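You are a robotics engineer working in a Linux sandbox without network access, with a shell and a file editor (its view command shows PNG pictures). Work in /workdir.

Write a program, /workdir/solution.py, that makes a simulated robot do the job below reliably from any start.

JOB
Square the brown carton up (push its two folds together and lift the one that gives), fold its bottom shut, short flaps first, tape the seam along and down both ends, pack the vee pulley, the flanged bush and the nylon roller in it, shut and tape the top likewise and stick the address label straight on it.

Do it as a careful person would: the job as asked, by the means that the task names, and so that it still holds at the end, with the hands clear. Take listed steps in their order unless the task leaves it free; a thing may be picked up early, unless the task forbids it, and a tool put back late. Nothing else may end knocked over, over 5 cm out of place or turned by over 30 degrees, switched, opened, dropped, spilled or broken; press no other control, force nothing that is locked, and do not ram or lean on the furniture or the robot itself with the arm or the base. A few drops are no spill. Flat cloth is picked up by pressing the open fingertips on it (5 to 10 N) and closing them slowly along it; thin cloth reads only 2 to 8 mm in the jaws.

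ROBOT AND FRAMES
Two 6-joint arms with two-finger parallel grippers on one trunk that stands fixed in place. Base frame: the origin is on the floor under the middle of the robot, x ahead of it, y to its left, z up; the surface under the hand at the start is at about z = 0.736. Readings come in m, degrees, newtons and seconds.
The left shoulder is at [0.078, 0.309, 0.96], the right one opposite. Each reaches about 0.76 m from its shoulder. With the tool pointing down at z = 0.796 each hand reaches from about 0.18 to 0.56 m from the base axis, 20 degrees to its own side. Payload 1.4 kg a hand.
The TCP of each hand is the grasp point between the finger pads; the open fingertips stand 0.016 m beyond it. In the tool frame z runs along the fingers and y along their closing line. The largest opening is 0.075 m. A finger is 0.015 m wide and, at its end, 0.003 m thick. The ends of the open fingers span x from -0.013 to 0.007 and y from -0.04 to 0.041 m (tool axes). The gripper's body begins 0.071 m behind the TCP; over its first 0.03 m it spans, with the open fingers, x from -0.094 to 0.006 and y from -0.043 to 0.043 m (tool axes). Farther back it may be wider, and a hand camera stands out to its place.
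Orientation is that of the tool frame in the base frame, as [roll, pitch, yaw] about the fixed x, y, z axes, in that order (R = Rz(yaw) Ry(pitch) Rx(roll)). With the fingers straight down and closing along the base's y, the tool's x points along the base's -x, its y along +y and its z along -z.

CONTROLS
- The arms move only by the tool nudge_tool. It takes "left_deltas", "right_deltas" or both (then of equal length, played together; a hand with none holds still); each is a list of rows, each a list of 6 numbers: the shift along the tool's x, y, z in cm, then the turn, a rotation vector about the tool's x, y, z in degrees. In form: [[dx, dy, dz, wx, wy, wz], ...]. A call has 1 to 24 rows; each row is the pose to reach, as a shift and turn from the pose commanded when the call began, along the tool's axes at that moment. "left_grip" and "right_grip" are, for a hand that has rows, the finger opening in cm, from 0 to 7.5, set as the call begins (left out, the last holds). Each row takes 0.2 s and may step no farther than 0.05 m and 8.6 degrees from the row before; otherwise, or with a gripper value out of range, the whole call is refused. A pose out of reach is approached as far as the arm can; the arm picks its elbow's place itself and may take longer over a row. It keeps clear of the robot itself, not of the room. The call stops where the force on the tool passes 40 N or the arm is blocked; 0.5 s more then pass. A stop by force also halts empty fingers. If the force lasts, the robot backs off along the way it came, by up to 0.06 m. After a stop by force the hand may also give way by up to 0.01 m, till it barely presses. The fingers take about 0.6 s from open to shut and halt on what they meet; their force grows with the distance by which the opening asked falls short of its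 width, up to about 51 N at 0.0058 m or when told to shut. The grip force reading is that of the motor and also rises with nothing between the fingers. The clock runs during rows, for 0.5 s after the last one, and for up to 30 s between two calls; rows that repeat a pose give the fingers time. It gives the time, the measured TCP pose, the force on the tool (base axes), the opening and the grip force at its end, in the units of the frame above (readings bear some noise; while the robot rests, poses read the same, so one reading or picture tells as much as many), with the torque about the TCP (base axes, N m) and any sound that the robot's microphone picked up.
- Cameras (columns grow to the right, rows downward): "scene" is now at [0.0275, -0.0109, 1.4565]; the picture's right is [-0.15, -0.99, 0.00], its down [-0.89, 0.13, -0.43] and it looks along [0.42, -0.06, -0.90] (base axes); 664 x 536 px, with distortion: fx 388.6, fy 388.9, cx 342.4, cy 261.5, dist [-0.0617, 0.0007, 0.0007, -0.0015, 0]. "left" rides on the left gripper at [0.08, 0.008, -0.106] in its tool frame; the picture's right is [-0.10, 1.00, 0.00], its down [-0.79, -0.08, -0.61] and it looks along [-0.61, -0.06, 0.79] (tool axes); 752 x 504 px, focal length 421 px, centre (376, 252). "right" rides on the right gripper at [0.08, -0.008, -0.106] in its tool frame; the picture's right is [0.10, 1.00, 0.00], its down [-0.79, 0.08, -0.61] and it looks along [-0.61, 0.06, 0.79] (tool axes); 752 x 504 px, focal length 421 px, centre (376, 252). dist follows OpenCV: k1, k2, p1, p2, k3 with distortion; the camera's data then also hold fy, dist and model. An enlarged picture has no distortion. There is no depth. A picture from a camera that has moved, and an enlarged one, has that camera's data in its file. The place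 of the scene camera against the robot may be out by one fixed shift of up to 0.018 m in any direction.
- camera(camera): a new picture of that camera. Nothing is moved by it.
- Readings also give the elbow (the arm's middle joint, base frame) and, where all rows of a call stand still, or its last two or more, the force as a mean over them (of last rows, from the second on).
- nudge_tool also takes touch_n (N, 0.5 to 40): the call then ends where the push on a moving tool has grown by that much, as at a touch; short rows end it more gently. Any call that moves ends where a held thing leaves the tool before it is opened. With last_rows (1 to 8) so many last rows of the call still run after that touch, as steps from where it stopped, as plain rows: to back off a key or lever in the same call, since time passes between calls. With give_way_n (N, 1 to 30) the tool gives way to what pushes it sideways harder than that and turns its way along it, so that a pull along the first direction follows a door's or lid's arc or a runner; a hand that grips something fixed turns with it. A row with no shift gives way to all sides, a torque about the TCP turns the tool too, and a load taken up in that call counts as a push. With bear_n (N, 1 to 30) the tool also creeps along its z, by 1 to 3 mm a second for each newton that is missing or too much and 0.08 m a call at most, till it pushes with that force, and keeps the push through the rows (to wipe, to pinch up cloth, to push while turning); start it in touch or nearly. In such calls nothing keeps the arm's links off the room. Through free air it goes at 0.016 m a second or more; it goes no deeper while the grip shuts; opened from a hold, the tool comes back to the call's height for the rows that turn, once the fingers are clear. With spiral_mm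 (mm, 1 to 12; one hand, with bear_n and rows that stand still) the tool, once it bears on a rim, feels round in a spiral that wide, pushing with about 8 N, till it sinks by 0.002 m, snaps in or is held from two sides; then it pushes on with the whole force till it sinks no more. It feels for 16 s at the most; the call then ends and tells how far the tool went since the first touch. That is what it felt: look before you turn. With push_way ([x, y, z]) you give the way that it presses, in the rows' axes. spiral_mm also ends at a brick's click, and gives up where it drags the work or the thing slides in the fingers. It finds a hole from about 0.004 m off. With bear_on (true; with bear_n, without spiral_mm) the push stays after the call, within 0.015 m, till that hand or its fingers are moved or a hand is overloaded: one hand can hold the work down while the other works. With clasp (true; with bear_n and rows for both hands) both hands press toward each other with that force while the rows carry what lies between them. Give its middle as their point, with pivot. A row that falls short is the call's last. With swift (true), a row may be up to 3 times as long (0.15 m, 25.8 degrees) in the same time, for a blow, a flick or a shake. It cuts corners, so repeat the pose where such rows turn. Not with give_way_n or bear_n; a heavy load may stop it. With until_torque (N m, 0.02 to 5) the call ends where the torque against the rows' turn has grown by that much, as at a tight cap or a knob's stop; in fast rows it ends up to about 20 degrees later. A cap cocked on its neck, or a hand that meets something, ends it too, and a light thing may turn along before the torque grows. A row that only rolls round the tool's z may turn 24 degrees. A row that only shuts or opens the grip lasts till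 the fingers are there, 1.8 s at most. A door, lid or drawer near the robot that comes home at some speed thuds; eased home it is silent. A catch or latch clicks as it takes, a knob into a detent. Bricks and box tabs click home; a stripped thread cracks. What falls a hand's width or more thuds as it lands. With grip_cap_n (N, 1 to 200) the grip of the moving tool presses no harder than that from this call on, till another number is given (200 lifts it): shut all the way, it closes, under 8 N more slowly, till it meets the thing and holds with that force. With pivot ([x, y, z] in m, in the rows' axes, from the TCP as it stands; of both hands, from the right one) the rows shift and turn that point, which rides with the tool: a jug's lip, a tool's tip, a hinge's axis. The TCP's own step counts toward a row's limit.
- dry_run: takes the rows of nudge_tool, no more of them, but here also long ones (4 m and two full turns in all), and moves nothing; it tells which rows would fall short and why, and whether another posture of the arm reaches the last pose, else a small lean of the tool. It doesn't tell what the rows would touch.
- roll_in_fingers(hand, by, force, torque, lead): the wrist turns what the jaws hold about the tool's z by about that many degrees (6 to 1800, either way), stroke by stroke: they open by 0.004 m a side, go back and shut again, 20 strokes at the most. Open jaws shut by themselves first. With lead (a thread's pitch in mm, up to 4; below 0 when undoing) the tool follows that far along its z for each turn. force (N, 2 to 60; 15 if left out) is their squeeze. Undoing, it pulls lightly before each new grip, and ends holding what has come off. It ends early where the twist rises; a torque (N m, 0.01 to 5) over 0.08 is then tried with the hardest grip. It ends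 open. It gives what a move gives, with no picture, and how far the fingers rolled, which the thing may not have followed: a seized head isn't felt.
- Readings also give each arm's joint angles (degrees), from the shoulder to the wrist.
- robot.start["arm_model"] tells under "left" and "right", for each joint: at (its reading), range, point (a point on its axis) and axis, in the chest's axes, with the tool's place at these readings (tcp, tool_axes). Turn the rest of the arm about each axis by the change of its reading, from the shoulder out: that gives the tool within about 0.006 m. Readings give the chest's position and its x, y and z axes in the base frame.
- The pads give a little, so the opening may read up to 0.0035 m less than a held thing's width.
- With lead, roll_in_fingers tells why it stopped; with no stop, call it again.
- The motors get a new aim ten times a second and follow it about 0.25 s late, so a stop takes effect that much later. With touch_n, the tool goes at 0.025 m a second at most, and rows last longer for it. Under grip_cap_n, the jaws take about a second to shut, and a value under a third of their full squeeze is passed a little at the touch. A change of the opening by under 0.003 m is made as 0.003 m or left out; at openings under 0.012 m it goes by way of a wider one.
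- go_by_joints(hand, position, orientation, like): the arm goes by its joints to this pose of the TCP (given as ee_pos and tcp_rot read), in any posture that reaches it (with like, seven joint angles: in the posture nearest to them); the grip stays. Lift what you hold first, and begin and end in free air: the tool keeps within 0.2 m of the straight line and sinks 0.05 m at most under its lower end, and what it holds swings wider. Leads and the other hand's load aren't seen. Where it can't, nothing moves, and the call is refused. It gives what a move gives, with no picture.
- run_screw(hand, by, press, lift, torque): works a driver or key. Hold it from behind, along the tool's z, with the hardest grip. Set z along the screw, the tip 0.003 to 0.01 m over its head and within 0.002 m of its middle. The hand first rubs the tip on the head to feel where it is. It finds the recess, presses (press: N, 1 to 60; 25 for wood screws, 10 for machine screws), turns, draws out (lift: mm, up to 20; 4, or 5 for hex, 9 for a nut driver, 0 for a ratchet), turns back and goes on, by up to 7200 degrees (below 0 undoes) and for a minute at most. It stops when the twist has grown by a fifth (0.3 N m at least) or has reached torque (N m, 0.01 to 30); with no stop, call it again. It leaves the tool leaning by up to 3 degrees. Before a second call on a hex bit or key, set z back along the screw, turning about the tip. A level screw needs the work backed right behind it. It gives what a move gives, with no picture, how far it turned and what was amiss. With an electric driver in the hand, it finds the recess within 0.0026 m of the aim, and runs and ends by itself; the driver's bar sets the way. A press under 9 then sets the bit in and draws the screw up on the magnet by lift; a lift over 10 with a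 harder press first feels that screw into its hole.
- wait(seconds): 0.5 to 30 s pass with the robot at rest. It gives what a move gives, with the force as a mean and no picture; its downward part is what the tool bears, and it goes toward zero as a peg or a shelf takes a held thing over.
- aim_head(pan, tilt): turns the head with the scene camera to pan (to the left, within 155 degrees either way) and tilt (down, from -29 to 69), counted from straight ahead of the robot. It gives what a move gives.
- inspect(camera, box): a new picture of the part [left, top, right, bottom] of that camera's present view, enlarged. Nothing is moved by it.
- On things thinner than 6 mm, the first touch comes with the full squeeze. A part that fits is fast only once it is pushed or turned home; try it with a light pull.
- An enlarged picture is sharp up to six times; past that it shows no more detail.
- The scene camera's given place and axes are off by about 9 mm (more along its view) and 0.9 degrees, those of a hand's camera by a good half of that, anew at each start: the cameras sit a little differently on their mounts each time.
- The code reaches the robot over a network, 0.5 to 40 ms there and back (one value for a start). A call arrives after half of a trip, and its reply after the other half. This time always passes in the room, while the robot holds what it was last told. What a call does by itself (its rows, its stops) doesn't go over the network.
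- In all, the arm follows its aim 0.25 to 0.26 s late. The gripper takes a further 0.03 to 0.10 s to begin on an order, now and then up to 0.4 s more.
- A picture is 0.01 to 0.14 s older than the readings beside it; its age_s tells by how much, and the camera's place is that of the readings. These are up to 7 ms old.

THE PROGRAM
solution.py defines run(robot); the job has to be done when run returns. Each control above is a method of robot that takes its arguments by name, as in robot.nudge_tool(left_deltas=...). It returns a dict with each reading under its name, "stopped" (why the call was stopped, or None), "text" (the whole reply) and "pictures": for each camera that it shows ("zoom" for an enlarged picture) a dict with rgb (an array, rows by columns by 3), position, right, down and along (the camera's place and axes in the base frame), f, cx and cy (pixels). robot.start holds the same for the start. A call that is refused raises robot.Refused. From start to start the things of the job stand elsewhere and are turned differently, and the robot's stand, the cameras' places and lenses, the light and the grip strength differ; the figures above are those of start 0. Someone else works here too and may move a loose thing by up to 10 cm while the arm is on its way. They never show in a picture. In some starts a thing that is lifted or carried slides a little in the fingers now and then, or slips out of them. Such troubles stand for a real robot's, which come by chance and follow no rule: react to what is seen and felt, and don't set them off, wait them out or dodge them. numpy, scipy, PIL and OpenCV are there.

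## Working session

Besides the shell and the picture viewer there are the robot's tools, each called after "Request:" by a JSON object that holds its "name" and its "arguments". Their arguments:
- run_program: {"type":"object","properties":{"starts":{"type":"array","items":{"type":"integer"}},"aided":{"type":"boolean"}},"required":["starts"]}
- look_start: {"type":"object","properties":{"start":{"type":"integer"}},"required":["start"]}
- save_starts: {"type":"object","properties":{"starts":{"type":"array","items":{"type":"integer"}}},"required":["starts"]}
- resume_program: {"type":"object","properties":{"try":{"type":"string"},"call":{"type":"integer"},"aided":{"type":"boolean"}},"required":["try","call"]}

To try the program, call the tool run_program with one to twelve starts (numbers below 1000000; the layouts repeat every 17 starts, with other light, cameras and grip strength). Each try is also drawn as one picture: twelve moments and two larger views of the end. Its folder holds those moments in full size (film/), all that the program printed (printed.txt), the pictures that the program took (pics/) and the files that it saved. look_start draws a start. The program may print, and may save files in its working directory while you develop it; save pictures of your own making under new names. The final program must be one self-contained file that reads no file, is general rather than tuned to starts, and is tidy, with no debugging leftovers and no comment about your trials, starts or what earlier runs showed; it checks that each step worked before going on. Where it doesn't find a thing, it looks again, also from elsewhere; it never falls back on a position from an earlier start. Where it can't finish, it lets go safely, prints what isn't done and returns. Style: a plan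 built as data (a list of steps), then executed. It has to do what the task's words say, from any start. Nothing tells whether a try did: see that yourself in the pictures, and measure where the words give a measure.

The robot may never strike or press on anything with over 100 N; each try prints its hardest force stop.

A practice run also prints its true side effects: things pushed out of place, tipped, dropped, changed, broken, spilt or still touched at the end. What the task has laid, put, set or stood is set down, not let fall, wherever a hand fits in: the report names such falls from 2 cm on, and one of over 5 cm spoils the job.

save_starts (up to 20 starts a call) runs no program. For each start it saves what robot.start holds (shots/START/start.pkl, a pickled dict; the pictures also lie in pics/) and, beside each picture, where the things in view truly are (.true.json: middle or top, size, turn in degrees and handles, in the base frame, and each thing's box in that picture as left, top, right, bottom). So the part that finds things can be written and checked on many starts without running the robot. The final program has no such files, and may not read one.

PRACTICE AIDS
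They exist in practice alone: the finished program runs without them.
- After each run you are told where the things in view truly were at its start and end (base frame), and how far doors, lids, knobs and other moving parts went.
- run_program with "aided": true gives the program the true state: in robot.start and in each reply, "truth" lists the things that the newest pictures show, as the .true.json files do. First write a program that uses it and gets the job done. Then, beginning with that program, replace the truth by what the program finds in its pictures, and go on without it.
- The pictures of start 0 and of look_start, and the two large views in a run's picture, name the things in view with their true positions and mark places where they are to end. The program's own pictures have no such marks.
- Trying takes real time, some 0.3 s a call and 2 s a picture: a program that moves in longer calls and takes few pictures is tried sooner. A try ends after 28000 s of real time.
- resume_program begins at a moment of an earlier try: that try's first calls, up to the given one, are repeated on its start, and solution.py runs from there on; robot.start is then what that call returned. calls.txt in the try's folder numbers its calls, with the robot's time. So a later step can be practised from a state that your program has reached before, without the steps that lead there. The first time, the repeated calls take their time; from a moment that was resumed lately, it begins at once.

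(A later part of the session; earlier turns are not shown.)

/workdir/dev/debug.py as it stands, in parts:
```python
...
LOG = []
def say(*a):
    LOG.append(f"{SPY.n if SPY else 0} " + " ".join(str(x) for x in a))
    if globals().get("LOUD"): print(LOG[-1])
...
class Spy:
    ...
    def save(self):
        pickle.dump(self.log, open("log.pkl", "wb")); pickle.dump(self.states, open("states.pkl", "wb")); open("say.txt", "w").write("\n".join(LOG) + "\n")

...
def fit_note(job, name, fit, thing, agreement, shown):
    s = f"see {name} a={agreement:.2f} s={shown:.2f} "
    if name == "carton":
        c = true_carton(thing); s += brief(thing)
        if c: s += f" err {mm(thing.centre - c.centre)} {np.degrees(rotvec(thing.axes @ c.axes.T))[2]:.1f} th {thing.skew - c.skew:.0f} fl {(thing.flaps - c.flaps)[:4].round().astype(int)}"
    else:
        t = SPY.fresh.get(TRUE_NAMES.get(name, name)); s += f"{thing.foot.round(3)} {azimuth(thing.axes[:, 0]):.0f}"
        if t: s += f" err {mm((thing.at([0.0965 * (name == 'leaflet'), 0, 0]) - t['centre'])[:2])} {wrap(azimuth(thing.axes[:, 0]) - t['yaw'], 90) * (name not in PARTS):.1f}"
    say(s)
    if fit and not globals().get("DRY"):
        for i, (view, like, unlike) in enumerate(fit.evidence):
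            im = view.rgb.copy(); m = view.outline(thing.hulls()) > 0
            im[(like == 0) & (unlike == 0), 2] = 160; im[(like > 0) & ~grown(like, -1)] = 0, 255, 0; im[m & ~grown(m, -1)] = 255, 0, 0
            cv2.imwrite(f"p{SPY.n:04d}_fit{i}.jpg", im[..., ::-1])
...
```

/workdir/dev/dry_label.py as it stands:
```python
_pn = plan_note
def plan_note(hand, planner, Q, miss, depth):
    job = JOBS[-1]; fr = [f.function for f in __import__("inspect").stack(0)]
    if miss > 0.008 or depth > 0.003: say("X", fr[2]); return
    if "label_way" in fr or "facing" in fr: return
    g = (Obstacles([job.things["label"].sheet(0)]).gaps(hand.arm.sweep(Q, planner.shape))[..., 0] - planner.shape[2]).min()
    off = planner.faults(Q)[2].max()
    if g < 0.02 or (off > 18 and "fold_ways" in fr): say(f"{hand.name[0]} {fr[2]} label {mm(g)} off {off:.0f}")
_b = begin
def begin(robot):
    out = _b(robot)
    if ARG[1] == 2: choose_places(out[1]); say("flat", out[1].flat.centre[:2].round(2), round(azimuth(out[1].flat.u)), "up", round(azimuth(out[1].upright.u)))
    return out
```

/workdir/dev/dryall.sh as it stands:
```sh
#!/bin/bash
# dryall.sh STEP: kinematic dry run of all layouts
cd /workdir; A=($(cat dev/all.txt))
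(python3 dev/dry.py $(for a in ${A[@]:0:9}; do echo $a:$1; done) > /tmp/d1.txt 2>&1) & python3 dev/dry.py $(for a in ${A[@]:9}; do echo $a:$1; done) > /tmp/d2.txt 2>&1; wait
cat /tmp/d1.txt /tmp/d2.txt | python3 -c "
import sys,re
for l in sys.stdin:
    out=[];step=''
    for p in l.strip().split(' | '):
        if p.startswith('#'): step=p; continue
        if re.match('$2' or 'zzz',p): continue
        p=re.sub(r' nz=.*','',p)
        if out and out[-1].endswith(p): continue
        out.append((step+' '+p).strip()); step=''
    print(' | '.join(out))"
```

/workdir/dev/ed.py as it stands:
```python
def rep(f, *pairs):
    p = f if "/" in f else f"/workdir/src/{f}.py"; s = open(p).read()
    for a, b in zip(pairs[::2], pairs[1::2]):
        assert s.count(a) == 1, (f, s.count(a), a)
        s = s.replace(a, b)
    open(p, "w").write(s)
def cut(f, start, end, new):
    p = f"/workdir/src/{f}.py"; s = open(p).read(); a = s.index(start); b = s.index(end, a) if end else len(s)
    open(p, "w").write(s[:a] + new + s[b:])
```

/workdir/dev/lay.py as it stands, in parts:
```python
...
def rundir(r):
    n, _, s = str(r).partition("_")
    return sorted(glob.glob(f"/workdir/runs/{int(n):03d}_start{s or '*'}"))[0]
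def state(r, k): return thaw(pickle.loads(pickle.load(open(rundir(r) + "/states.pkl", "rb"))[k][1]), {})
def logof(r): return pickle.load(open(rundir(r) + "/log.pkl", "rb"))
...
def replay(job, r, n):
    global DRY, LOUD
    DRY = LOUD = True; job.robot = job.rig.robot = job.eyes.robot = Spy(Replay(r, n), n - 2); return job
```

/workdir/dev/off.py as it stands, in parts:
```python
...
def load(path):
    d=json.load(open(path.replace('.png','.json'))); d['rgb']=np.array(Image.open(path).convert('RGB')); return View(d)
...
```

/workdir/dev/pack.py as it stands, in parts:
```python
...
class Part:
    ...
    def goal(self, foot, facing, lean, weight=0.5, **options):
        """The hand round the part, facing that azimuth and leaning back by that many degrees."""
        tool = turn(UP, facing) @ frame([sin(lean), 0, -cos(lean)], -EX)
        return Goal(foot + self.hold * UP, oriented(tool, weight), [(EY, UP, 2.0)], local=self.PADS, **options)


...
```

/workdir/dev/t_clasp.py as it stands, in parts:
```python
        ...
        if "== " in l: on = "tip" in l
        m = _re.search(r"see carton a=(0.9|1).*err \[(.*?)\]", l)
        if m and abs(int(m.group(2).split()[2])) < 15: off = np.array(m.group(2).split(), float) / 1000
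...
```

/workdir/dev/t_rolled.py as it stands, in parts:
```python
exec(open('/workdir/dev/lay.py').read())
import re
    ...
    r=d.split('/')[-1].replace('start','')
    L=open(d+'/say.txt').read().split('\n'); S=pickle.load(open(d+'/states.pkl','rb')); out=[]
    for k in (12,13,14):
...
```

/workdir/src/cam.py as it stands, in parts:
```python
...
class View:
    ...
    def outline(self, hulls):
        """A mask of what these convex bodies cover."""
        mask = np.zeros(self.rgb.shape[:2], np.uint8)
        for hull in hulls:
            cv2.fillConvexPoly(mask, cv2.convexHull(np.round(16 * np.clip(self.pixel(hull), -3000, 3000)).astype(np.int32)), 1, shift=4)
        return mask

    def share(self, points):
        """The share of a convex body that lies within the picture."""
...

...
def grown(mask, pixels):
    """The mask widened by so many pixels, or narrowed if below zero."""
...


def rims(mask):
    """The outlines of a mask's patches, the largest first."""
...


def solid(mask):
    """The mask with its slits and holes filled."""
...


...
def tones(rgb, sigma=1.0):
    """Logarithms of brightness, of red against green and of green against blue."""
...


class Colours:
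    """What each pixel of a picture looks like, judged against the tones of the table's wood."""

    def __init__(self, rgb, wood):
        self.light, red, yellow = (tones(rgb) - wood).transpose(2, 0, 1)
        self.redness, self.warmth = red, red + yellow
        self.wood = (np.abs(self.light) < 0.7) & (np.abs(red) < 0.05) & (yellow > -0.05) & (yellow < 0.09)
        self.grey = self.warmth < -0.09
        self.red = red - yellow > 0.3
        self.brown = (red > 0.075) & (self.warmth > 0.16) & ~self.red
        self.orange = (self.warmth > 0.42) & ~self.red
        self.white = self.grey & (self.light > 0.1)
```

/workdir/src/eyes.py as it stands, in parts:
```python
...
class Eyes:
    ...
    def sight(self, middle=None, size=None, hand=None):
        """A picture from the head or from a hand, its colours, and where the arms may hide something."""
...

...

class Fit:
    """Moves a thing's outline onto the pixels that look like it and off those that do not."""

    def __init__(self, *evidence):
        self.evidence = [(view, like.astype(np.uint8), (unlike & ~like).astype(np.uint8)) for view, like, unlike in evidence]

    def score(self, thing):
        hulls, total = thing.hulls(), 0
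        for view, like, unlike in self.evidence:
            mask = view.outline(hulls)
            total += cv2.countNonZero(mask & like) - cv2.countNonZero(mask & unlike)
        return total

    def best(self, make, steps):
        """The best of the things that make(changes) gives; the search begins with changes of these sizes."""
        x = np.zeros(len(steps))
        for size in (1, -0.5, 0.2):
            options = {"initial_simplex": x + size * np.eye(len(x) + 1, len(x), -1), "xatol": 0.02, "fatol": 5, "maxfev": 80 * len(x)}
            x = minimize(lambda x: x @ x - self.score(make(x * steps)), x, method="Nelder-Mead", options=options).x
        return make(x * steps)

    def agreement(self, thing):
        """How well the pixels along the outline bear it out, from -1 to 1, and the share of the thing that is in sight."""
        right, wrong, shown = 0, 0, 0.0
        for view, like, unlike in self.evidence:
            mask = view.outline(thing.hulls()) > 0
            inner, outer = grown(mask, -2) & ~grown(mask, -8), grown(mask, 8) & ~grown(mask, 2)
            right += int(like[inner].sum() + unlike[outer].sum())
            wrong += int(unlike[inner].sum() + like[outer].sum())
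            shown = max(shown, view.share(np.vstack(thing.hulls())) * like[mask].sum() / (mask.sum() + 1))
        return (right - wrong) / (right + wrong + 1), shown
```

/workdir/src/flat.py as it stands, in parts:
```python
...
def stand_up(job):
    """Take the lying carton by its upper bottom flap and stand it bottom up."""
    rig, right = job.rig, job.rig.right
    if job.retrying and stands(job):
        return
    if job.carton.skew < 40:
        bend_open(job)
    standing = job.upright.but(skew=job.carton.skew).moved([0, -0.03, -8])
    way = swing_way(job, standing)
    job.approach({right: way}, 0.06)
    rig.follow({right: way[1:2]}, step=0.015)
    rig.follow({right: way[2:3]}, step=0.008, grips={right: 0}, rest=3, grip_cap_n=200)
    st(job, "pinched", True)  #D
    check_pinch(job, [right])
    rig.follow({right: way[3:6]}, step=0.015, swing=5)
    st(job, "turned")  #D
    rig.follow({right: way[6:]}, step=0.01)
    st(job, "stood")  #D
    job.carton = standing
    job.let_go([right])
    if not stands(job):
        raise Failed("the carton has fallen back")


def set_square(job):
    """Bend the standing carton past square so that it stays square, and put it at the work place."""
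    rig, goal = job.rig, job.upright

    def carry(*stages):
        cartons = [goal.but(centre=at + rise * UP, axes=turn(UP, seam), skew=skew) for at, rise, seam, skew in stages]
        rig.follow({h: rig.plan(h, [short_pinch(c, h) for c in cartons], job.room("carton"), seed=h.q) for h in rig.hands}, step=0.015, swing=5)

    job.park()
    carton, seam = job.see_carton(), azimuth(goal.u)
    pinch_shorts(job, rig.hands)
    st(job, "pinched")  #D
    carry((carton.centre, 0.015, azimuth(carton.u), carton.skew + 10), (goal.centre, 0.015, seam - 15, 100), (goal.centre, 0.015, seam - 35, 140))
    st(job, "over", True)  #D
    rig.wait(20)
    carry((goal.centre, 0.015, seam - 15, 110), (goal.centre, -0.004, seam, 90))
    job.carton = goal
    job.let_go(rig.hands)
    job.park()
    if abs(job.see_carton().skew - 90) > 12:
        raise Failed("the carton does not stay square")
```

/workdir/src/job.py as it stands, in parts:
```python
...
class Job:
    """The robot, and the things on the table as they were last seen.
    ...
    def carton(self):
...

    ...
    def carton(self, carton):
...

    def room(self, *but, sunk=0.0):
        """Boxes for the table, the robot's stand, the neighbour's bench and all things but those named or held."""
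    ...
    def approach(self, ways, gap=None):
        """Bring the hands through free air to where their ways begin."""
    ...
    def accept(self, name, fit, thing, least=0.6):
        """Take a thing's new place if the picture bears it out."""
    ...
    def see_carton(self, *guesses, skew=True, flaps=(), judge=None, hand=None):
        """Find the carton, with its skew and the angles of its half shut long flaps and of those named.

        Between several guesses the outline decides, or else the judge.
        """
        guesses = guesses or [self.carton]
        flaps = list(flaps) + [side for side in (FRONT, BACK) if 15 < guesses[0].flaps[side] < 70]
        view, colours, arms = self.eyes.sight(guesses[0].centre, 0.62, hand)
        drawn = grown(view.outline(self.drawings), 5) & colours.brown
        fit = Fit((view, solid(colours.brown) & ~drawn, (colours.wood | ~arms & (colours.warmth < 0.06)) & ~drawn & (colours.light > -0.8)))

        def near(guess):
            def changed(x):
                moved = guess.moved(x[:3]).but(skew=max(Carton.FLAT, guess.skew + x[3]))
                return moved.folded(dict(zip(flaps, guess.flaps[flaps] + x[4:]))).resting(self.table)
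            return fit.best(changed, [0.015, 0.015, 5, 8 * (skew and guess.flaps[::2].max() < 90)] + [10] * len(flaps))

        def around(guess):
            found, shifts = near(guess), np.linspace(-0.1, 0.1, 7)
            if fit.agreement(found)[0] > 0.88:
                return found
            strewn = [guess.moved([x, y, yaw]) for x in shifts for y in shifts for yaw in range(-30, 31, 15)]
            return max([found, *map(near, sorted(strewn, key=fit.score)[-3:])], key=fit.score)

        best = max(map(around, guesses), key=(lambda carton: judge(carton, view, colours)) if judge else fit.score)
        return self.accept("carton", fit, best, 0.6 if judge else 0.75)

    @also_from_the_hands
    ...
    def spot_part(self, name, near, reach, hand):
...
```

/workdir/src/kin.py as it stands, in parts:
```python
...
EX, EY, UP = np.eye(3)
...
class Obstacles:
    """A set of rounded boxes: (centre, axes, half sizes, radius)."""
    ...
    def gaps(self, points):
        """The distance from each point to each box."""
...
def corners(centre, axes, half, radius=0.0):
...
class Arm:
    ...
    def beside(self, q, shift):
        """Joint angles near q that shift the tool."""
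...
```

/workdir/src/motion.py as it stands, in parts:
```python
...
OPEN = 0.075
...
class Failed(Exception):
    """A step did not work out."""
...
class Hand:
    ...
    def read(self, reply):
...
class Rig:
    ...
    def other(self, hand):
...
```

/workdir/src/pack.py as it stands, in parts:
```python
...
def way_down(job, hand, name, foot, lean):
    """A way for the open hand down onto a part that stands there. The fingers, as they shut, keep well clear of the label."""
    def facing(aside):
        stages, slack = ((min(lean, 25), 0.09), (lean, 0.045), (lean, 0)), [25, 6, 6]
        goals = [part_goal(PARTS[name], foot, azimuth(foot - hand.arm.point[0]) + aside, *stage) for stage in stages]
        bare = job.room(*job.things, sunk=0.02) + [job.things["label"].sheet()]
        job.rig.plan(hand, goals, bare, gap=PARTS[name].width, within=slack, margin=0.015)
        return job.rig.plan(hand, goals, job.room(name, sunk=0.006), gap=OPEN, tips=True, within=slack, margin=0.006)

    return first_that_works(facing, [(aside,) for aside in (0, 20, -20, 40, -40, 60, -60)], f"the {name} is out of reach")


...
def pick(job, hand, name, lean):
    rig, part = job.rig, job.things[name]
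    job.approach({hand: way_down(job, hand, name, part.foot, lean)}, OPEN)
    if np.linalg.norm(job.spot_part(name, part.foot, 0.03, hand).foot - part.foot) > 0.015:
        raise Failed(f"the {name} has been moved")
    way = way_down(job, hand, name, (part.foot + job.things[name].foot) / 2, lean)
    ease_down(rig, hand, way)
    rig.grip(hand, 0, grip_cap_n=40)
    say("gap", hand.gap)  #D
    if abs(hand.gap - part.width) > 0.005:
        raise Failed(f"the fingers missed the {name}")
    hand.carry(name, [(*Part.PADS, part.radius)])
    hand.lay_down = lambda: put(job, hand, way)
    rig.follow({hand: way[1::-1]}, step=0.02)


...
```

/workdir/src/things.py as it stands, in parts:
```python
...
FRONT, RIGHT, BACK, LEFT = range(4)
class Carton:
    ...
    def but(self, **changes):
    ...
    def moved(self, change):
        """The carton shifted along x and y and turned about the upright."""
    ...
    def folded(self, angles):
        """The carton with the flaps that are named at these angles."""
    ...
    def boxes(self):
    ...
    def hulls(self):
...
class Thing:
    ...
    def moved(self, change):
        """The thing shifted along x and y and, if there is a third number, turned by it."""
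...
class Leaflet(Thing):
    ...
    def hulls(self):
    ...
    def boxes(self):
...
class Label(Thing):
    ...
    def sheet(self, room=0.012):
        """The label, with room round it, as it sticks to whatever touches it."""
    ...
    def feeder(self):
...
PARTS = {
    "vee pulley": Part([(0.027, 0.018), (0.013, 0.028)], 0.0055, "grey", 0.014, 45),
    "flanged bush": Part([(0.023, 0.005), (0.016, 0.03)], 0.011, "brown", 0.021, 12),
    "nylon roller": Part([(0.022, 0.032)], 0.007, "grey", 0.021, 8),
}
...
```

```bash
cd /workdir && python3 - <<'E'
from PIL import Image
import glob
fs=[glob.glob(f"runs/085_start{s}/p{n:04d}*{e}")[0] for s,n,e in ((23,308,".png"),(23,308,"fit0.jpg"),(32,220,".png"),(32,220,"fit0.jpg"))]
W=Image.new("RGB",(4*400,323))
for i,f in enumerate(fs): W.paste(Image.open(f).resize((400,323),Image.LANCZOS),(400*i,0))
W.save("my/a.png")
E
```

```text
(no output)
```

View /workdir/my/a.png

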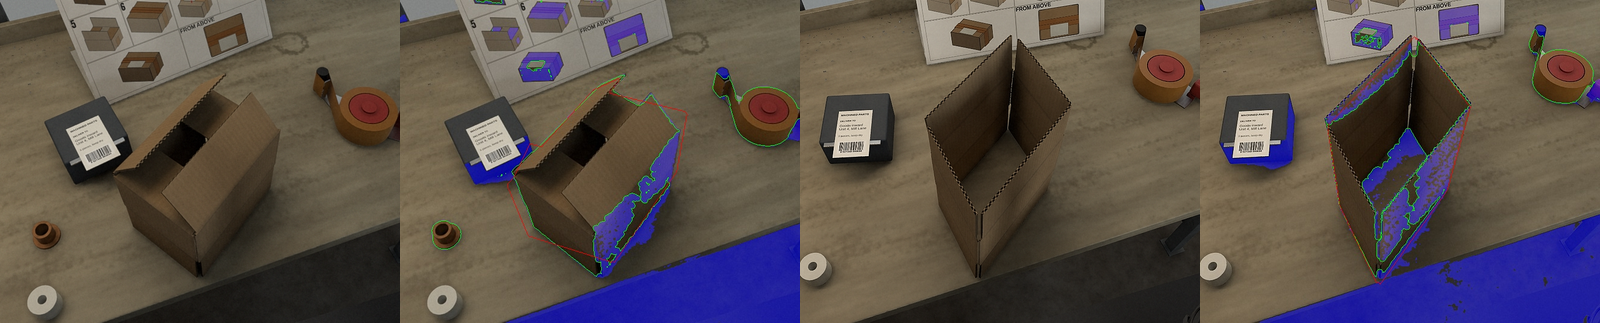

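```bash
cd /workdir && cat > dev/t_brown.py <<'E'
exec(open('/workdir/dev/lay.py').read())
import re
ims=[]
for d in sorted(glob.glob('/workdir/runs/08[2345]_start*')):
    r=d.split('/')[-1].replace('start','')
    L=open(d+'/say.txt').read().split('\n'); S=pickle.load(open(d+'/states.pkl','rb'))
    if 6 not in S: continue
    k=8 if 8 in S else 6
    n=min(int(l.split()[0]) for l in L if 'see carton' in l and int(l.split()[0])>S[k][0])
    job=replay(state(r,k),r,n); LOUD=False; C=job.carton
    view,col,_=job.eyes.sight(C.rim,0.4)
    wall=grown(view.outline([corners(*C.boxes()[i]) for i in (0,1,2)]),-8); whole=view.outline(C.hulls())
    ring=grown(whole,30)&~grown(whole,8)&(view.outline([np.c_[job.edge,np.full(len(job.edge),job.table)]])>0)&~grown(view.outline(job.things['leaflet'].hulls()+[corners(*job.things['label'].feeder())]),8)
    ring&=col.light<np.percentile(col.light[ring],30)
    f=lambda m,ps:' '.join(f"{nm} {np.round(100*np.percentile(a[m],ps)).astype(int)}" for nm,a in (('L',col.light),('r',col.redness),('y',col.warmth-col.redness)))
    print(r,'wood',np.exp(job.eyes.wood[None][0]).round(),'wall',f(wall,[5,50]),'| shade',f(ring,[50,95]))
E
python3 dev/t_brown.py; grep -n "brown" src/*.py | cut -c1-150
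```

```text
082_11 wood 105.0 wall L [-62 -36] r [10 12] y [14 16] | shade L [-51 -34] r [1 4] y [2 5]
082_13 wood 103.0 wall L [-66 -29] r [ 9 11] y [11 14] | shade L [-54 -42] r [0 3] y [1 4]
082_7 wood 124.0 wall L [-87 -69] r [5 7] y [5 8] | shade L [-63 -33] r [-2  1] y [-3  0]
082_8 wood 136.0 wall L [-67 -48] r [13 15] y [14 17] | shade L [-47 -35] r [2 4] y [2 5]
083_11 wood 105.0 wall L [-65 -38] r [10 12] y [14 17] | shade L [-51 -34] r [1 4] y [2 6]
083_14 wood 111.0 wall L [-84 -61] r [ 9 11] y [11 14] | shade L [-57 -26] r [0 3] y [0 4]
083_15 wood 135.0 wall L [-81 -61] r [11 13] y [12 14] | shade L [-75 -35] r [1 3] y [1 4]
083_16 wood 114.0 wall L [-66 -41] r [13 14] y [15 17] | shade L [-52 -40] r [1 3] y [1 3]
084_0 wood 148.0 wall L [-97 -70] r [13 14] y [14 16] | shade L [-67 -42] r [1 3] y [1 3]
084_1 wood 110.0 wall L [-66 -47] r [10 12] y [11 13] | shade L [-55 -38] r [1 3] y [1 3]
084_14 wood 111.0 wall L [-85 -62] r [ 9 11] y [11 14] | shade L [-57 -26] r [0 3] y [0 4]
084_2 wood 105.0 wall L [-55 -25] r [11 12] y [16 17] | shade L [-61 -53] r [2 3] y [1 4]
084_3 wood 118.0 wall L [-71 -55] r [11 13] y [12 14] | shade L [-48 -37] r [0 2] y [0 2]
084_4 wood 114.0 wall L [-81 -49] r [12 13] y [13 15] | shade L [-58 -29] r [1 2] y [0 3]
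084_5 wood 95.0 wall L [-87 -52] r [7 9] y [5 8] | shade L [-62 -48] r [1 4] y [3 6]
084_6 wood 124.0 wall L [-91 -69] r [14 15] y [14 16] | shade L [-85 -39] r [3 6] y [6 8]
085_17 wood 122.0 wall L [-85 -58] r [13 14] y [15 17] | shade L [-59 -39] r [1 3] y [1 4]
085_20 wood 152.0 wall L [-84 -67] r [11 12] y [13 15] | shade L [-50 -35] r [0 2] y [0 1]
085_21 wood 109.0 wall L [-92 -57] r [6 7] y [4 6] | shade L [-58 -30] r [-2  0] y [-2  0]
085_23 wood 96.0 wall L [-83 -55] r [5 7] y [3 6] | shade L [-66 -34] r [-3  0] y [-2  1]
085_32 wood 101.0 wall L [-87 -40] r [4 6] y [2 5] | shade L [-56 -21] r [-2  2] y [-1  3]
src/cam.py:127:        self.brown = (red > 0.075) & (self.warmth > 0.16) & ~self.red
src/job.py:124:        drawn = grown(view.outline(self.drawings), 5) & colours.brown
src/job.py:125:        fit = Fit((view, solid(colours.brown) & ~drawn, (colours.wood | ~arms & (colours.warmth < 0.06)) & ~drawn & (colours.light > -0
src/survey.py:63:    patches = chart.patches(grown(grown(view.sample(chart.points, (colours.brown & ~colours.orange).astype(np.uint8)), -3), 5))
src/tape.py:137:    fit = Fit((view, colours.red & (colours.light > -2), colours.wood | colours.brown))
src/things.py:162:    "flanged bush": Part([(0.023, 0.005), (0.016, 0.03)], 0.011, "brown", 0.021, 12),
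```

```bash
cd /workdir && cat > dev/t_see.py <<'E'
"""t_see.py GLOB : replay the first see_carton of each step; agreement and error about the run's median"""
exec(open('/workdir/dev/lay.py').read())
import re
Job.parked=lambda *a:False
for d in sorted(f for g in sys.argv[1:] for f in glob.glob(f'/workdir/runs/{g}')):
    r=d.split('/')[-1].replace('start','')
    L=open(d+'/say.txt').read().split('\n'); S=pickle.load(open(d+'/states.pkl','rb')); A=[];E=[];t=time.time()
    for k in (6,8,9,10,11,14,15,18,19,20,21,23):
        if k not in S: continue
        n=min(int(l.split()[0]) for l in L if 'see carton' in l and int(l.split()[0])>S[k][0])
        job=replay(state(r,k),r,n); LOUD=False; LOG.clear()
        try: job.see_carton(job.carton.moved([0.012,-0.01,4]))
        except Failed: pass
        l=[l for l in LOG if 'see carton' in l][0]; A.append([float(x) for x in re.search(r'a=(\S+) s=(\S+)',l).groups()])
        m=re.search(r'err \[([^\]]*)\] (\S+) th (\S+)',l)
        if m: E.append([float(x) for x in m[1].split()[:2]]+[float(m[2]),float(m[3])])
    if not A: continue
    A,E=np.array(A),np.array(E); D=np.abs(E-np.median(E,axis=0))
    print(r,'a,s min',A.min(0),'med',np.median(A,0).round(2),'dev max',D.max(0).round(1),f'{(time.time()-t)/len(A):.1f}s')
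E
python3 dev/t_see.py 082_start7 084_start[056] 085_start{21,23,32} 083_start16 > /tmp/old.txt &
sleep 3; python3 - <<'E'
exec(open("dev/ed.py").read())
rep("cam", '''    """What each pixel of a picture looks like, judged against the tones of the table's wood."""

    def __init__(self, rgb, wood):
        self.light, red, yellow = (tones(rgb) - wood).transpose(2, 0, 1)
''', '''    """What each pixel of a picture looks like, judged against the tones of the table's wood. Shade is taken to be bluer by `cast`."""

    def __init__(self, rgb, wood, cast=0.0):
        tone = tones(rgb) - wood
        self.light, red, yellow = (tone + np.clip(-tone[..., :1] / 0.4, 0, 1) * [0, cast, 1.5 * cast]).astype(np.float32).transpose(2, 0, 1)
''')
rep("job", '''        drawn = grown(view.outline(self.drawings), 5) & colours.brown
        fit = Fit((view, solid(colours.brown) & ~drawn, (colours.wood | ~arms & (colours.warmth < 0.06)) & ~drawn & (colours.light > -0.8)))

''', '''
        def evidence(cast):
            looks = Colours(view.rgb, self.eyes.wood[hand], cast)
            drawn = grown(view.outline(self.drawings), 5) & looks.brown
            return Fit(view, solid(looks.brown) & ~drawn, (looks.wood | ~arms & (looks.warmth < 0.06)) & ~drawn & (looks.light > -0.8))

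''',
'''        best = max(map(around, guesses), key=(lambda carton: judge(carton, view, colours)) if judge else fit.score)
        return self.accept("carton", fit, best, 0.6 if judge else 0.75)
''', '''        fit, *others = map(evidence, (0.02, 0, 0.04, 0.06))
        best = max(map(around, guesses), key=(lambda carton: judge(carton, view, colours)) if judge else fit.score)
        fit = max(fit, *others, key=lambda other: np.dot(other.agreement(best), [1, 0.2]))
        return self.accept("carton", fit, around(best), 0.6 if judge else 0.75)
''')
cut("eyes", "class Fit:", "    def best", '''class Fit:
    """Moves a thing's outline onto the pixels that look like it and off those that do not."""

    def __init__(self, view, like, unlike):
        self.view, self.like, self.unlike = view, like.astype(np.uint8), (unlike & ~like).astype(np.uint8)

    def score(self, thing):
        mask = self.view.outline(thing.hulls())
        return cv2.countNonZero(mask & self.like) - cv2.countNonZero(mask & self.unlike)

''')
cut("eyes", "        right, wrong, shown = 0, 0, 0.0", None, '''        mask = self.view.outline(thing.hulls()) > 0
        inner, outer = grown(mask, -2) & ~grown(mask, -8), grown(mask, 8) & ~grown(mask, 2)
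        right, wrong = (int(self.like[a].sum() + self.unlike[b].sum()) for a, b in ((inner, outer), (outer, inner)))
        return (right - wrong) / (right + wrong + 1), self.view.share(np.vstack(thing.hulls())) * self.like[mask].sum() / (mask.sum() + 1)
''')
import re,glob
for f in glob.glob("src/*.py"):
    s=open(f).read(); t=re.sub(r"Fit\(\((view, .*)\)\)\n", r"Fit(\1)\n", s)
    if s!=t: open(f,"w").write(t)
E
grep -n "evidence" dev/*.py | cut -c1-200; wait; cat /tmp/old.txt
```

```text
dev/debug.py:125:        for i, (view, like, unlike) in enumerate(fit.evidence):
numpy/_core/fromnumeric.py:3860: RuntimeWarning: Mean of empty slice.
  return _methods._mean(a, axis=axis, dtype=dtype,
numpy/_core/_methods.py:144: RuntimeWarning: invalid value encountered in scalar divide
  ret = ret.dtype.type(ret / rcount)
Traceback (most recent call last):
  File "/workdir/dev/t_see.py", line 19, in <module>
    print(r,'a,s min',A.min(0),'med',np.median(A,0).round(2),'dev max',D.max(0).round(1),f'{(time.time()-t)/len(A):.1f}s')
                                                                       ~~~~~^^^
ValueError: zero-size array to reduction operation maximum which has no identity
```

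```bash
cd /workdir && sed -i 's/enumerate(fit.evidence)/enumerate([(fit.view, fit.like, fit.unlike)])/' dev/debug.py; sed -n 106,124p dev/debug.py | cut -c1-220
```

```text
    return f"{c.centre.round(3)} az={azimuth(c.u if abs(c.u[2]) < 0.7 else cross(c.w, UP)):.0f} nz={np.degrees(np.arccos(np.clip(c.n[2], -1, 1))):.0f} th={c.skew:.0f} {c.flaps[:4].round().astype(int)}"
def mm(v): return (1000 * np.asarray(v)).round().astype(int)
def st(job, tag, pic=False, size=0.5):
    c = true_carton(job.carton); L, R = job.rig.hands
    lag = lambda h: mm(job.carton.axes.T @ (h.arm.fk(h.aim)[0] - h.arm.fk(h.q)[0]))
    say(tag, c and brief(c), f"gaps {L.gap*1000:.0f} {R.gap*1000:.0f} lag", lag(L), lag(R))
    if pic and globals().get("PICS"):
        job.eyes.picture(pic) if isinstance(pic, str) else job.eyes.look((c or job.carton).centre + 0.03 * UP, size)
TRUE_NAMES = {"gun": "red tape gun", "label": "address label"}
def fit_note(job, name, fit, thing, agreement, shown):
    s = f"see {name} a={agreement:.2f} s={shown:.2f} "
    if name == "carton":
        c = true_carton(thing); s += brief(thing)
        if c: s += f" err {mm(thing.centre - c.centre)} {np.degrees(rotvec(thing.axes @ c.axes.T))[2]:.1f} th {thing.skew - c.skew:.0f} fl {(thing.flaps - c.flaps)[:4].round().astype(int)}"
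    else:
        t = SPY.fresh.get(TRUE_NAMES.get(name, name)); s += f"{thing.foot.round(3)} {azimuth(thing.axes[:, 0]):.0f}"
        if t: s += f" err {mm((thing.at([0.0965 * (name == 'leaflet'), 0, 0]) - t['centre'])[:2])} {wrap(azimuth(thing.axes[:, 0]) - t['yaw'], 90) * (name not in PARTS):.1f}"
    say(s)
    if fit and not globals().get("DRY"):
```

```bash
cd /workdir && python3 - <<'E'
exec(open("dev/ed.py").read())
rep("dev/t_see.py", """        m=re.search(r'err \\[([^\\]]*)\\] (\\S+) th (\\S+)',l)
        if m: E.append([float(x) for x in m[1].split()[:2]]+[float(m[2]),float(m[3])])
""", """        l0=[x for x in L if x.startswith(f'{n} see carton')][0]
        def pose(l):
            c=re.search(r'\\[([^\\]]*)\\] az=(\\S+) nz=\\S+ th=(\\d+)',l); return np.array([1000*float(v) for v in c[1].split()[:2]]+[float(c[2]),float(c[3])])
        m=re.search(r'err \\[([^\\]]*)\\] (\\S+) th (\\S+)',l0)
        if m: e=np.array([float(x) for x in m[1].split()[:2]]+[float(m[2]),float(m[3])]); E.append(np.r_[e+pose(l)-pose(l0),e])
""", "np.abs(E-np.median(E,axis=0))", "np.abs(E-np.median(E,axis=0)) if len(E) else np.zeros((1,1))")
E
python3 dev/t_see.py '08[24]_start*' > /tmp/a.txt & python3 dev/t_see.py '08[35]_start*'; wait; cat /tmp/a.txt
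```

```text
083_11 a,s min [0.96 0.98] med [0.98 0.98] dev max [2.  2.  1.1 2.  1.  1.  1.1 1. ] 0.9s
083_14 a,s min [0.96 0.92] med [0.98 0.95] dev max [2.  2.  1.1 1.  2.5 2.  1.1 1. ] 0.9s
083_15 a,s min [0.75 0.98] med [0.95 0.99] dev max [6.  2.  1.6 2.5 4.  1.  1.7 2.5] 1.3s
083_16 a,s min [0.97 0.94] med [0.98 0.98] dev max [2.  1.  1.2 1.  1.  1.  1.  1. ] 0.9s
085_17 a,s min [0.83 0.88] med [0.96 0.96] dev max [2.  1.  0.8 2.  2.  1.  0.9 1. ] 1.2s
085_20 a,s min [0.96 0.92] med [0.98 0.98] dev max [1.  2.  1.2 1.  1.  2.  0.7 1. ] 0.8s
085_21 a,s min [0.95 0.95] med [0.99 0.98] dev max [2.  1.  1.3 1.  3.  1.  2.6 1. ] 0.9s
085_23 a,s min [0.87 0.92] med [0.92 0.96] dev max [2.5 1.  0.8 1.  2.5 2.  2.  0. ] 1.4s
085_32 a,s min [0.87 0.88] med [0.87 0.88] dev max [0. 0. 0. 0. 0. 0. 0. 0.] 2.7s
082_11 a,s min [0.98 0.97] med [0.99 0.98] dev max [1.  0.  0.5 1.  1.  0.  0.3 1. ] 0.8s
082_13 a,s min [0.97 0.94] med [0.98 0.98] dev max [2.  1.  1.2 1.  2.  1.  1.3 1. ] 0.9s
082_7 a,s min [0.95 0.95] med [0.98 0.98] dev max [2.  0.  0.4 0.  2.  0.  0.4 1. ] 0.9s
082_8 a,s min [0.94 0.9 ] med [0.96 0.97] dev max [2.  1.  1.1 2.  1.  1.  0.6 1. ] 0.9s
084_0 a,s min [0.91 0.87] med [0.96 0.9 ] dev max [2.  1.  0.8 1.  3.  1.  0.4 1. ] 0.9s
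084_1 a,s min [0.96 0.97] med [0.99 0.98] dev max [2.  2.  0.6 2.  2.  2.  0.8 2. ] 0.9s
084_14 a,s min [0.94 0.92] med [0.98 0.95] dev max [1.  2.5 2.1 1.  1.  1.5 1.3 1. ] 0.9s
084_2 a,s min [0.92 0.95] med [0.98 0.98] dev max [1.  2.  1.1 1.  1.  2.  1.  1. ] 0.8s
084_3 a,s min [0.82 0.93] med [0.99 0.98] dev max [2.  2.  0.9 1.  2.  2.  0.8 1. ] 1.2s
084_4 a,s min [0.94 0.94] med [0.98 0.98] dev max [1. 2. 1. 1. 1. 2. 1. 1.] 0.8s
084_5 a,s min [0.94 0.91] med [0.98 0.98] dev max [2.  2.  0.9 1.  3.  1.  1.6 1. ] 0.8s
084_6 a,s min [0.89 0.98] med [0.96 0.98] dev max [1.  2.  1.3 1.  2.  2.  1.5 1. ] 1.5s
```

```bash
cd /workdir && cat > dev/t_see2.py <<'E'
exec(open('/workdir/dev/lay.py').read())
Job.parked=lambda *a:False
ims=[]; fits=[]
_i=Fit.__init__
def init(self,*a): _i(self,*a); fits.append(self)
Fit.__init__=init
def fit_note(job,name,fit,thing,a,s):
    if a<0.88:
        print(r,k,n,round(a,2),[np.round(f.agreement(thing),2).tolist() for f in fits],[x for x in L if x.startswith(f'{n} see carton')][0][:40])
        im=(255*(fit.view.rgb/255)**0.7).astype(np.uint8); im[(fit.like|fit.unlike)==0,2]=200
        cv2.drawContours(im,rims(fit.like),-1,(0,255,0),1); cv2.drawContours(im,rims(fit.view.outline(thing.hulls())),-1,(255,0,0),1); ims.append(cv2.resize(im,(400,323),interpolation=cv2.INTER_AREA))
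for r in sys.argv[1:]:
    d=rundir(r); L=open(d+'/say.txt').read().split('\n'); S=pickle.load(open(d+'/states.pkl','rb'))
    for k in (6,8,9,10,11,14,15,18,19,20,21,23):
        if k not in S: continue
        n=min(int(l.split()[0]) for l in L if 'see carton' in l and int(l.split()[0])>S[k][0])
        job=replay(state(r,k),r,n); LOUD=False; fits.clear()
        try: job.see_carton(job.carton.moved([0.012,-0.01,4]))
        except Failed: pass
if ims: save(np.hstack(ims[:4]))
E
python3 dev/t_see2.py 83_15 84_3 85_17 85_32
```

```text
83_15 9 267 0.75 [[0.75, 0.98], [0.75, 0.98], [0.72, 0.99], [0.56, 0.99]] 267 see carton a=0.75 s=0.98 [ 0.391 -0.
83_15 10 307 0.75 [[0.72, 0.99], [0.75, 0.99], [0.61, 0.99], [0.55, 0.99]] 307 see carton a=0.75 s=0.98 [ 0.4   -0.
84_3 9 228 0.84 [[0.82, 0.99], [0.84, 0.98], [0.79, 0.99], [0.68, 0.99]] 228 see carton a=0.84 s=0.98 [ 0.422 -0.
84_3 10 257 0.82 [[0.8, 0.98], [0.82, 0.97], [0.77, 0.98], [0.63, 0.98]] 257 see carton a=0.82 s=0.97 [ 0.442 -0.
85_17 9 269 0.83 [[0.81, 0.93], [0.83, 0.93], [0.79, 0.93], [0.61, 0.93]] 269 see carton a=0.82 s=0.93 [ 0.396 -0.
85_17 10 297 0.85 [[0.75, 0.92], [0.85, 0.91], [0.68, 0.92], [0.59, 0.92]] 297 see carton a=0.85 s=0.91 [ 0.406 -0.
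85_32 6 220 0.87 [[0.87, 0.88], [0.73, 0.62], [0.84, 0.94], [0.76, 0.99]] 220 see carton a=0.74 s=0.62 [ 0.385 -0.
```

View /workdir/my/a.png

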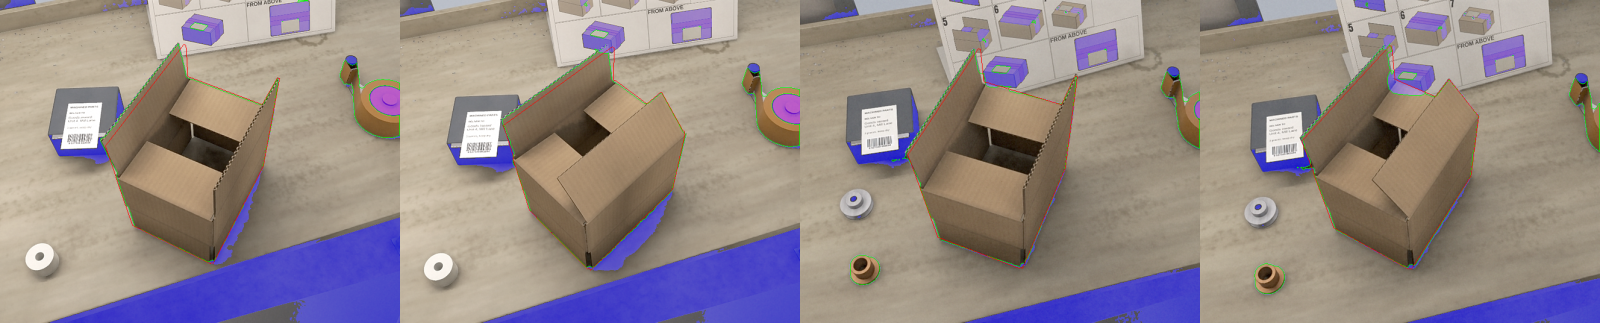

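```bash
cd /workdir && python3 - <<'E'
exec(open("dev/ed.py").read())
rep("job", "if 15 < guesses[0].flaps[side] < 70]", "if 0 != guesses[0].flaps[side] < 70]", "the angles of its half shut long flaps", "the angles of its bent long flaps", "0.6 if judge else 0.75", "0.6 if judge else 0.7")
rep("flat", "    job.carton = standing\n", "    job.carton = standing.folded({BACK: -5})\n", "    job.carton = goal\n", "    job.carton = goal.but(flaps=carton.flaps)\n")
rep("pack", '''    job.approach({hand: way_down(job, hand, name, part.foot, lean)}, OPEN)
    if np.linalg.norm(job.spot_part(name, part.foot, 0.03, hand).foot - part.foot) > 0.015:
        raise Failed(f"the {name} has been moved")
    way = way_down(job, hand, name, (part.foot + job.things[name].foot) / 2, lean)
''', '''    way = way_down(job, hand, name, part.foot, lean)
    job.approach({hand: way}, OPEN)
    off = job.spot_part(name, part.foot, 0.03, hand).foot - part.foot
    if np.linalg.norm(off) > 0.015:
        raise Failed(f"the {name} has been moved")
    way = [hand.arm.beside(q, off / 2) for q in way]
''', "(0, 20, -20, 40, -40, 60, -60)", "sorted(range(-100, 101, 20), key=abs)")
E
cat > dev/t_reach.py <<'E'
exec(open('/workdir/dev/lay.py').read())
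DRY=True; plan_note=lambda *a:None
job=state(sys.argv[1],2); name=sys.argv[2]
for k in PARTS:
    if k!=name: del job.things[k]
O=Obstacles(job.room(name,sunk=1)); lab=Obstacles([job.things['label'].sheet(0)])
for x in np.arange(0.70,0.24,-0.03):
    row=''
    for y in np.arange(0.30,-0.19,-0.03):
        p=np.array([x,y,job.table]); c='X'
        if O.gaps(p[None]+0.005*UP).min()<0.03: c='#'
        elif lab.gaps(p[None]+0.075*UP).min()<0.02: c='='
        else:
            for i,(h,lean) in enumerate([(h,l) for h in job.rig.hands for l in (30,45,10,60)]):
                try: way_down(job,h,name,p,lean); c='.123rstu'[i]; break
                except Failed: pass
        row+=c
    print(f'{x:.2f}',row)
E
(python3 dev/t_reach.py 85_25 "nylon roller" > /tmp/a.txt &  python3 dev/t_reach.py 85_23 "vee pulley" > /tmp/b.txt; wait); paste /tmp/a.txt /tmp/b.txt
```

```text
0.70 ...1111XXXXXXXXXX	0.70 ...11XXX########s
0.67 ......XXXXssX####	0.67 ....1XX####sssrrr
0.64 ....XXXXXXsr1####	0.64 .....######srrrrr
0.61 ....######s11####	0.61 .....######sr113r
0.58 ....######1..11##	0.58 .....######rr####
0.55 ....######r.#####	0.55 ......######1####
0.52 ....#############	0.52 ......#####r.####
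0.49 ....#############	0.49 ......#==X...####
0.46 .....###=.#######	0.46 .............####
0.43 ......11...######	0.43 .............####
0.40 ...........######	0.40 ............#####
0.37 ...........######	0.37 ............#####
0.34 ............#####	0.34 ............#####
0.31 ............#####	0.31 ............#####
0.28 .............####	0.28 .................
0.25 .22..........#...	0.25 ..2..............
```

```bash
cd /workdir && awk '/== 21/,0' runs/085_start17/say.txt | grep -v "nudge_tool\|see gun" | cut -c1-175 | sed 's/ nz=0//' | head -32; grep -E "^[0-9]+ (vee|flanged|nylon)" runs/085_start17/say.txt | tail -6
```

```text
582 == 21 tape the top t=1174
586 see carton a=0.96 s=0.97 [ 0.406 -0.112  0.78 ] az=-42 th=90 [54 85 34 85]
588 front down [ 0.399 -0.117  0.781] az=-43 th=92 [90 90 34 90] gaps 30 0 lag [2 1 3] [-18 -26 -32]
591 both down [ 0.399 -0.117  0.781] az=-43 th=92 [90 90 86 90] gaps 40 0 lag [-32 -11 -40] [-18 -26 -32]
594 shut [ 0.399 -0.117  0.781] az=-43 th=92 [90 90 86 90] gaps 40 0 lag [-64  -7 -68] [1 1 2]
596 see carton a=0.96 s=0.69 [ 0.406 -0.112  0.78 ] az=-42 th=90 [90 90 90 90] err [ 7  5 -1] 0.8 th -2 fl [0 0 4 0]
603 gun taken gap 21.8 roller [ 381 -190  -49] true [ 356 -307 -193] F [-1.  0. -5.] [ 0.399 -0.117  0.781] az=-43 th=92 [90 90 86 90]
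606 gun ready gap 21.8 roller [148   0 -37] true [147   3 -32] F [ 1. -1. -3.] [ 0.399 -0.117  0.781] az=-43 th=92 [90 90 86 90]
610 drift seen [147   4 -37] FK [148  -1 -38] true [147   3 -32] [0.89 0.73 0.88]
612 gun far end gap 21.8 roller [38 -7 11] true [36 -5 18] F [3. 1. 2.] [ 0.399 -0.117  0.781] az=-43 th=92 [90 90 87 90]
617 drift seen [35 -4 13] FK [37 -8 11] true [36 -5 18] [0.91 0.72 0.85]
620 gun seam gap 21.8 roller [-131   -1  -17] true [-137    1  -14] F [-0. -0. -2.] [ 0.399 -0.117  0.781] az=-43 th=92 [90 90 87 90]
622 drift seen [-134    2  -17] FK [-131   -1  -17] true [-137    1  -14] [0.96 0.73 0.92]
623 gun near end gap 21.8 roller [-111   -5  -56] true [-121   -1  -54] F [-7.  1. -3.] [ 0.399 -0.117  0.781] az=-43 th=92 [90 90 87 90]
632 gun laid gap 21.8 roller [ 377 -188  -68] true [ 357 -306 -206] F [-1. -0. -1.] [ 0.399 -0.117  0.781] az=-43 th=92 [90 90 87 90]
638 see carton a=0.94 s=0.98 [ 0.406 -0.112  0.78 ] az=-42 th=90 [90 90 90 90]
640 tape [1 1 1 1 1 1 1 1 1 1 1]
643 tape [1 1 1]
645 == 22 put the tape gun back t=1299
653 gun taken gap 22.0 roller [ 250 -527 -149] true [ 257 -290 -192] F [ 1.  0. -6.] [ 0.399 -0.117  0.781] az=-43 th=92 [90 90 87 90]
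655 gun laid gap 22.0 roller [ 122 -465 -163] true [ 389 -304 -176] F [-0. -0. -1.] [ 0.399 -0.117  0.781] az=-43 th=92 [90 90 87 90]
661 == 23 stick the label on t=1319
663 see carton a=0.94 s=0.98 [ 0.406 -0.112  0.78 ] az=-42 th=90 [90 90 90 90]
665 see label a=0.96 s=1.00 [0.458 0.153 0.73 ] 6 err [4 5] 0.6
665 label shift [0 0 0]
665 aside 15
673 label held 0.4551928539085333
674 laid [ 0.399 -0.117  0.781] az=-43 th=92 [90 90 87 90] gaps 0 75 lag [-4 -1 -8] [-2  1  0]
684 == 24 make sure that the label is straight t=1377
688 see carton a=0.94 s=0.98 [ 0.404 -0.111  0.78 ] az=-42 th=90 [90 90 90 90]
690 LABEL [ 2 35 52] 2.0 3
690 seen [1.   0.98] [0.005 2.378]
448 vee pulley [0.443, -0.163, 0.754] tilt 2 [ 69  -6 -27]
449 vee pulley [0.443, -0.163, 0.753] tilt 0 [ 69  -6 -28]
471 flanged bush [0.404, -0.12, 0.753] tilt 1 [ 11  -4 -28]
472 flanged bush [0.404, -0.12, 0.752] tilt 5 [ 11  -4 -29]
494 nylon roller [0.365, -0.082, 0.756] tilt 1 [-43  -6 -25]
495 nylon roller [0.365, -0.082, 0.755] tilt 0 [-43  -6 -26]
```

```bash
cd /workdir && cp dev/dry_label.py dev/dry_extra.py && sed -i 's/ or (off > 18 and "fold_ways" in fr)//; s/g < 0.02/g < 0.016/; s/; say("flat".*//' dev/dry_extra.py && cat >> dev/dry_extra.py <<'E'
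def _see(self, *g, **k):
    if self.carton.flaps[BACK] == -5: self.carton = self.carton.folded({BACK: -12})
    return self.carton
Job.see_carton = _see
E
dev/dryall.sh 2 'aside|ARMS|label shift|places' | sed 's/places.*az=//' | cut -c1-250; python3 dev/build.py
```

```text
84_0:2 sim 1006 cpu 14 -45
84_1:2 sim 934 cpu 12 -40
84_2:2 sim 955 cpu 12 -41
84_3:2 sim 931 cpu 12 -41
84_4:2 sim 997 cpu 13 -43
84_5:2 sim 964 cpu 13 -41
84_6:2 sim 1004 cpu 18 -43
82_7:2 sim 916 cpu 11 -40
82_8:2 sim 968 cpu 15 -42 | #11 X onto
68_9:2 sim 895 cpu 10 -35
68_10:2 sim 934 cpu 11 -40
83_11:2 sim 898 cpu 10 -38
79_12:2 sim 905 cpu 12 -36
82_13:2 sim 941 cpu 12 -40
84_14:2 sim 934 cpu 13 -40 | #2 X facing
83_15:2 sim 986 cpu 13 -46
83_16:2 sim 963 cpu 13 -42
```

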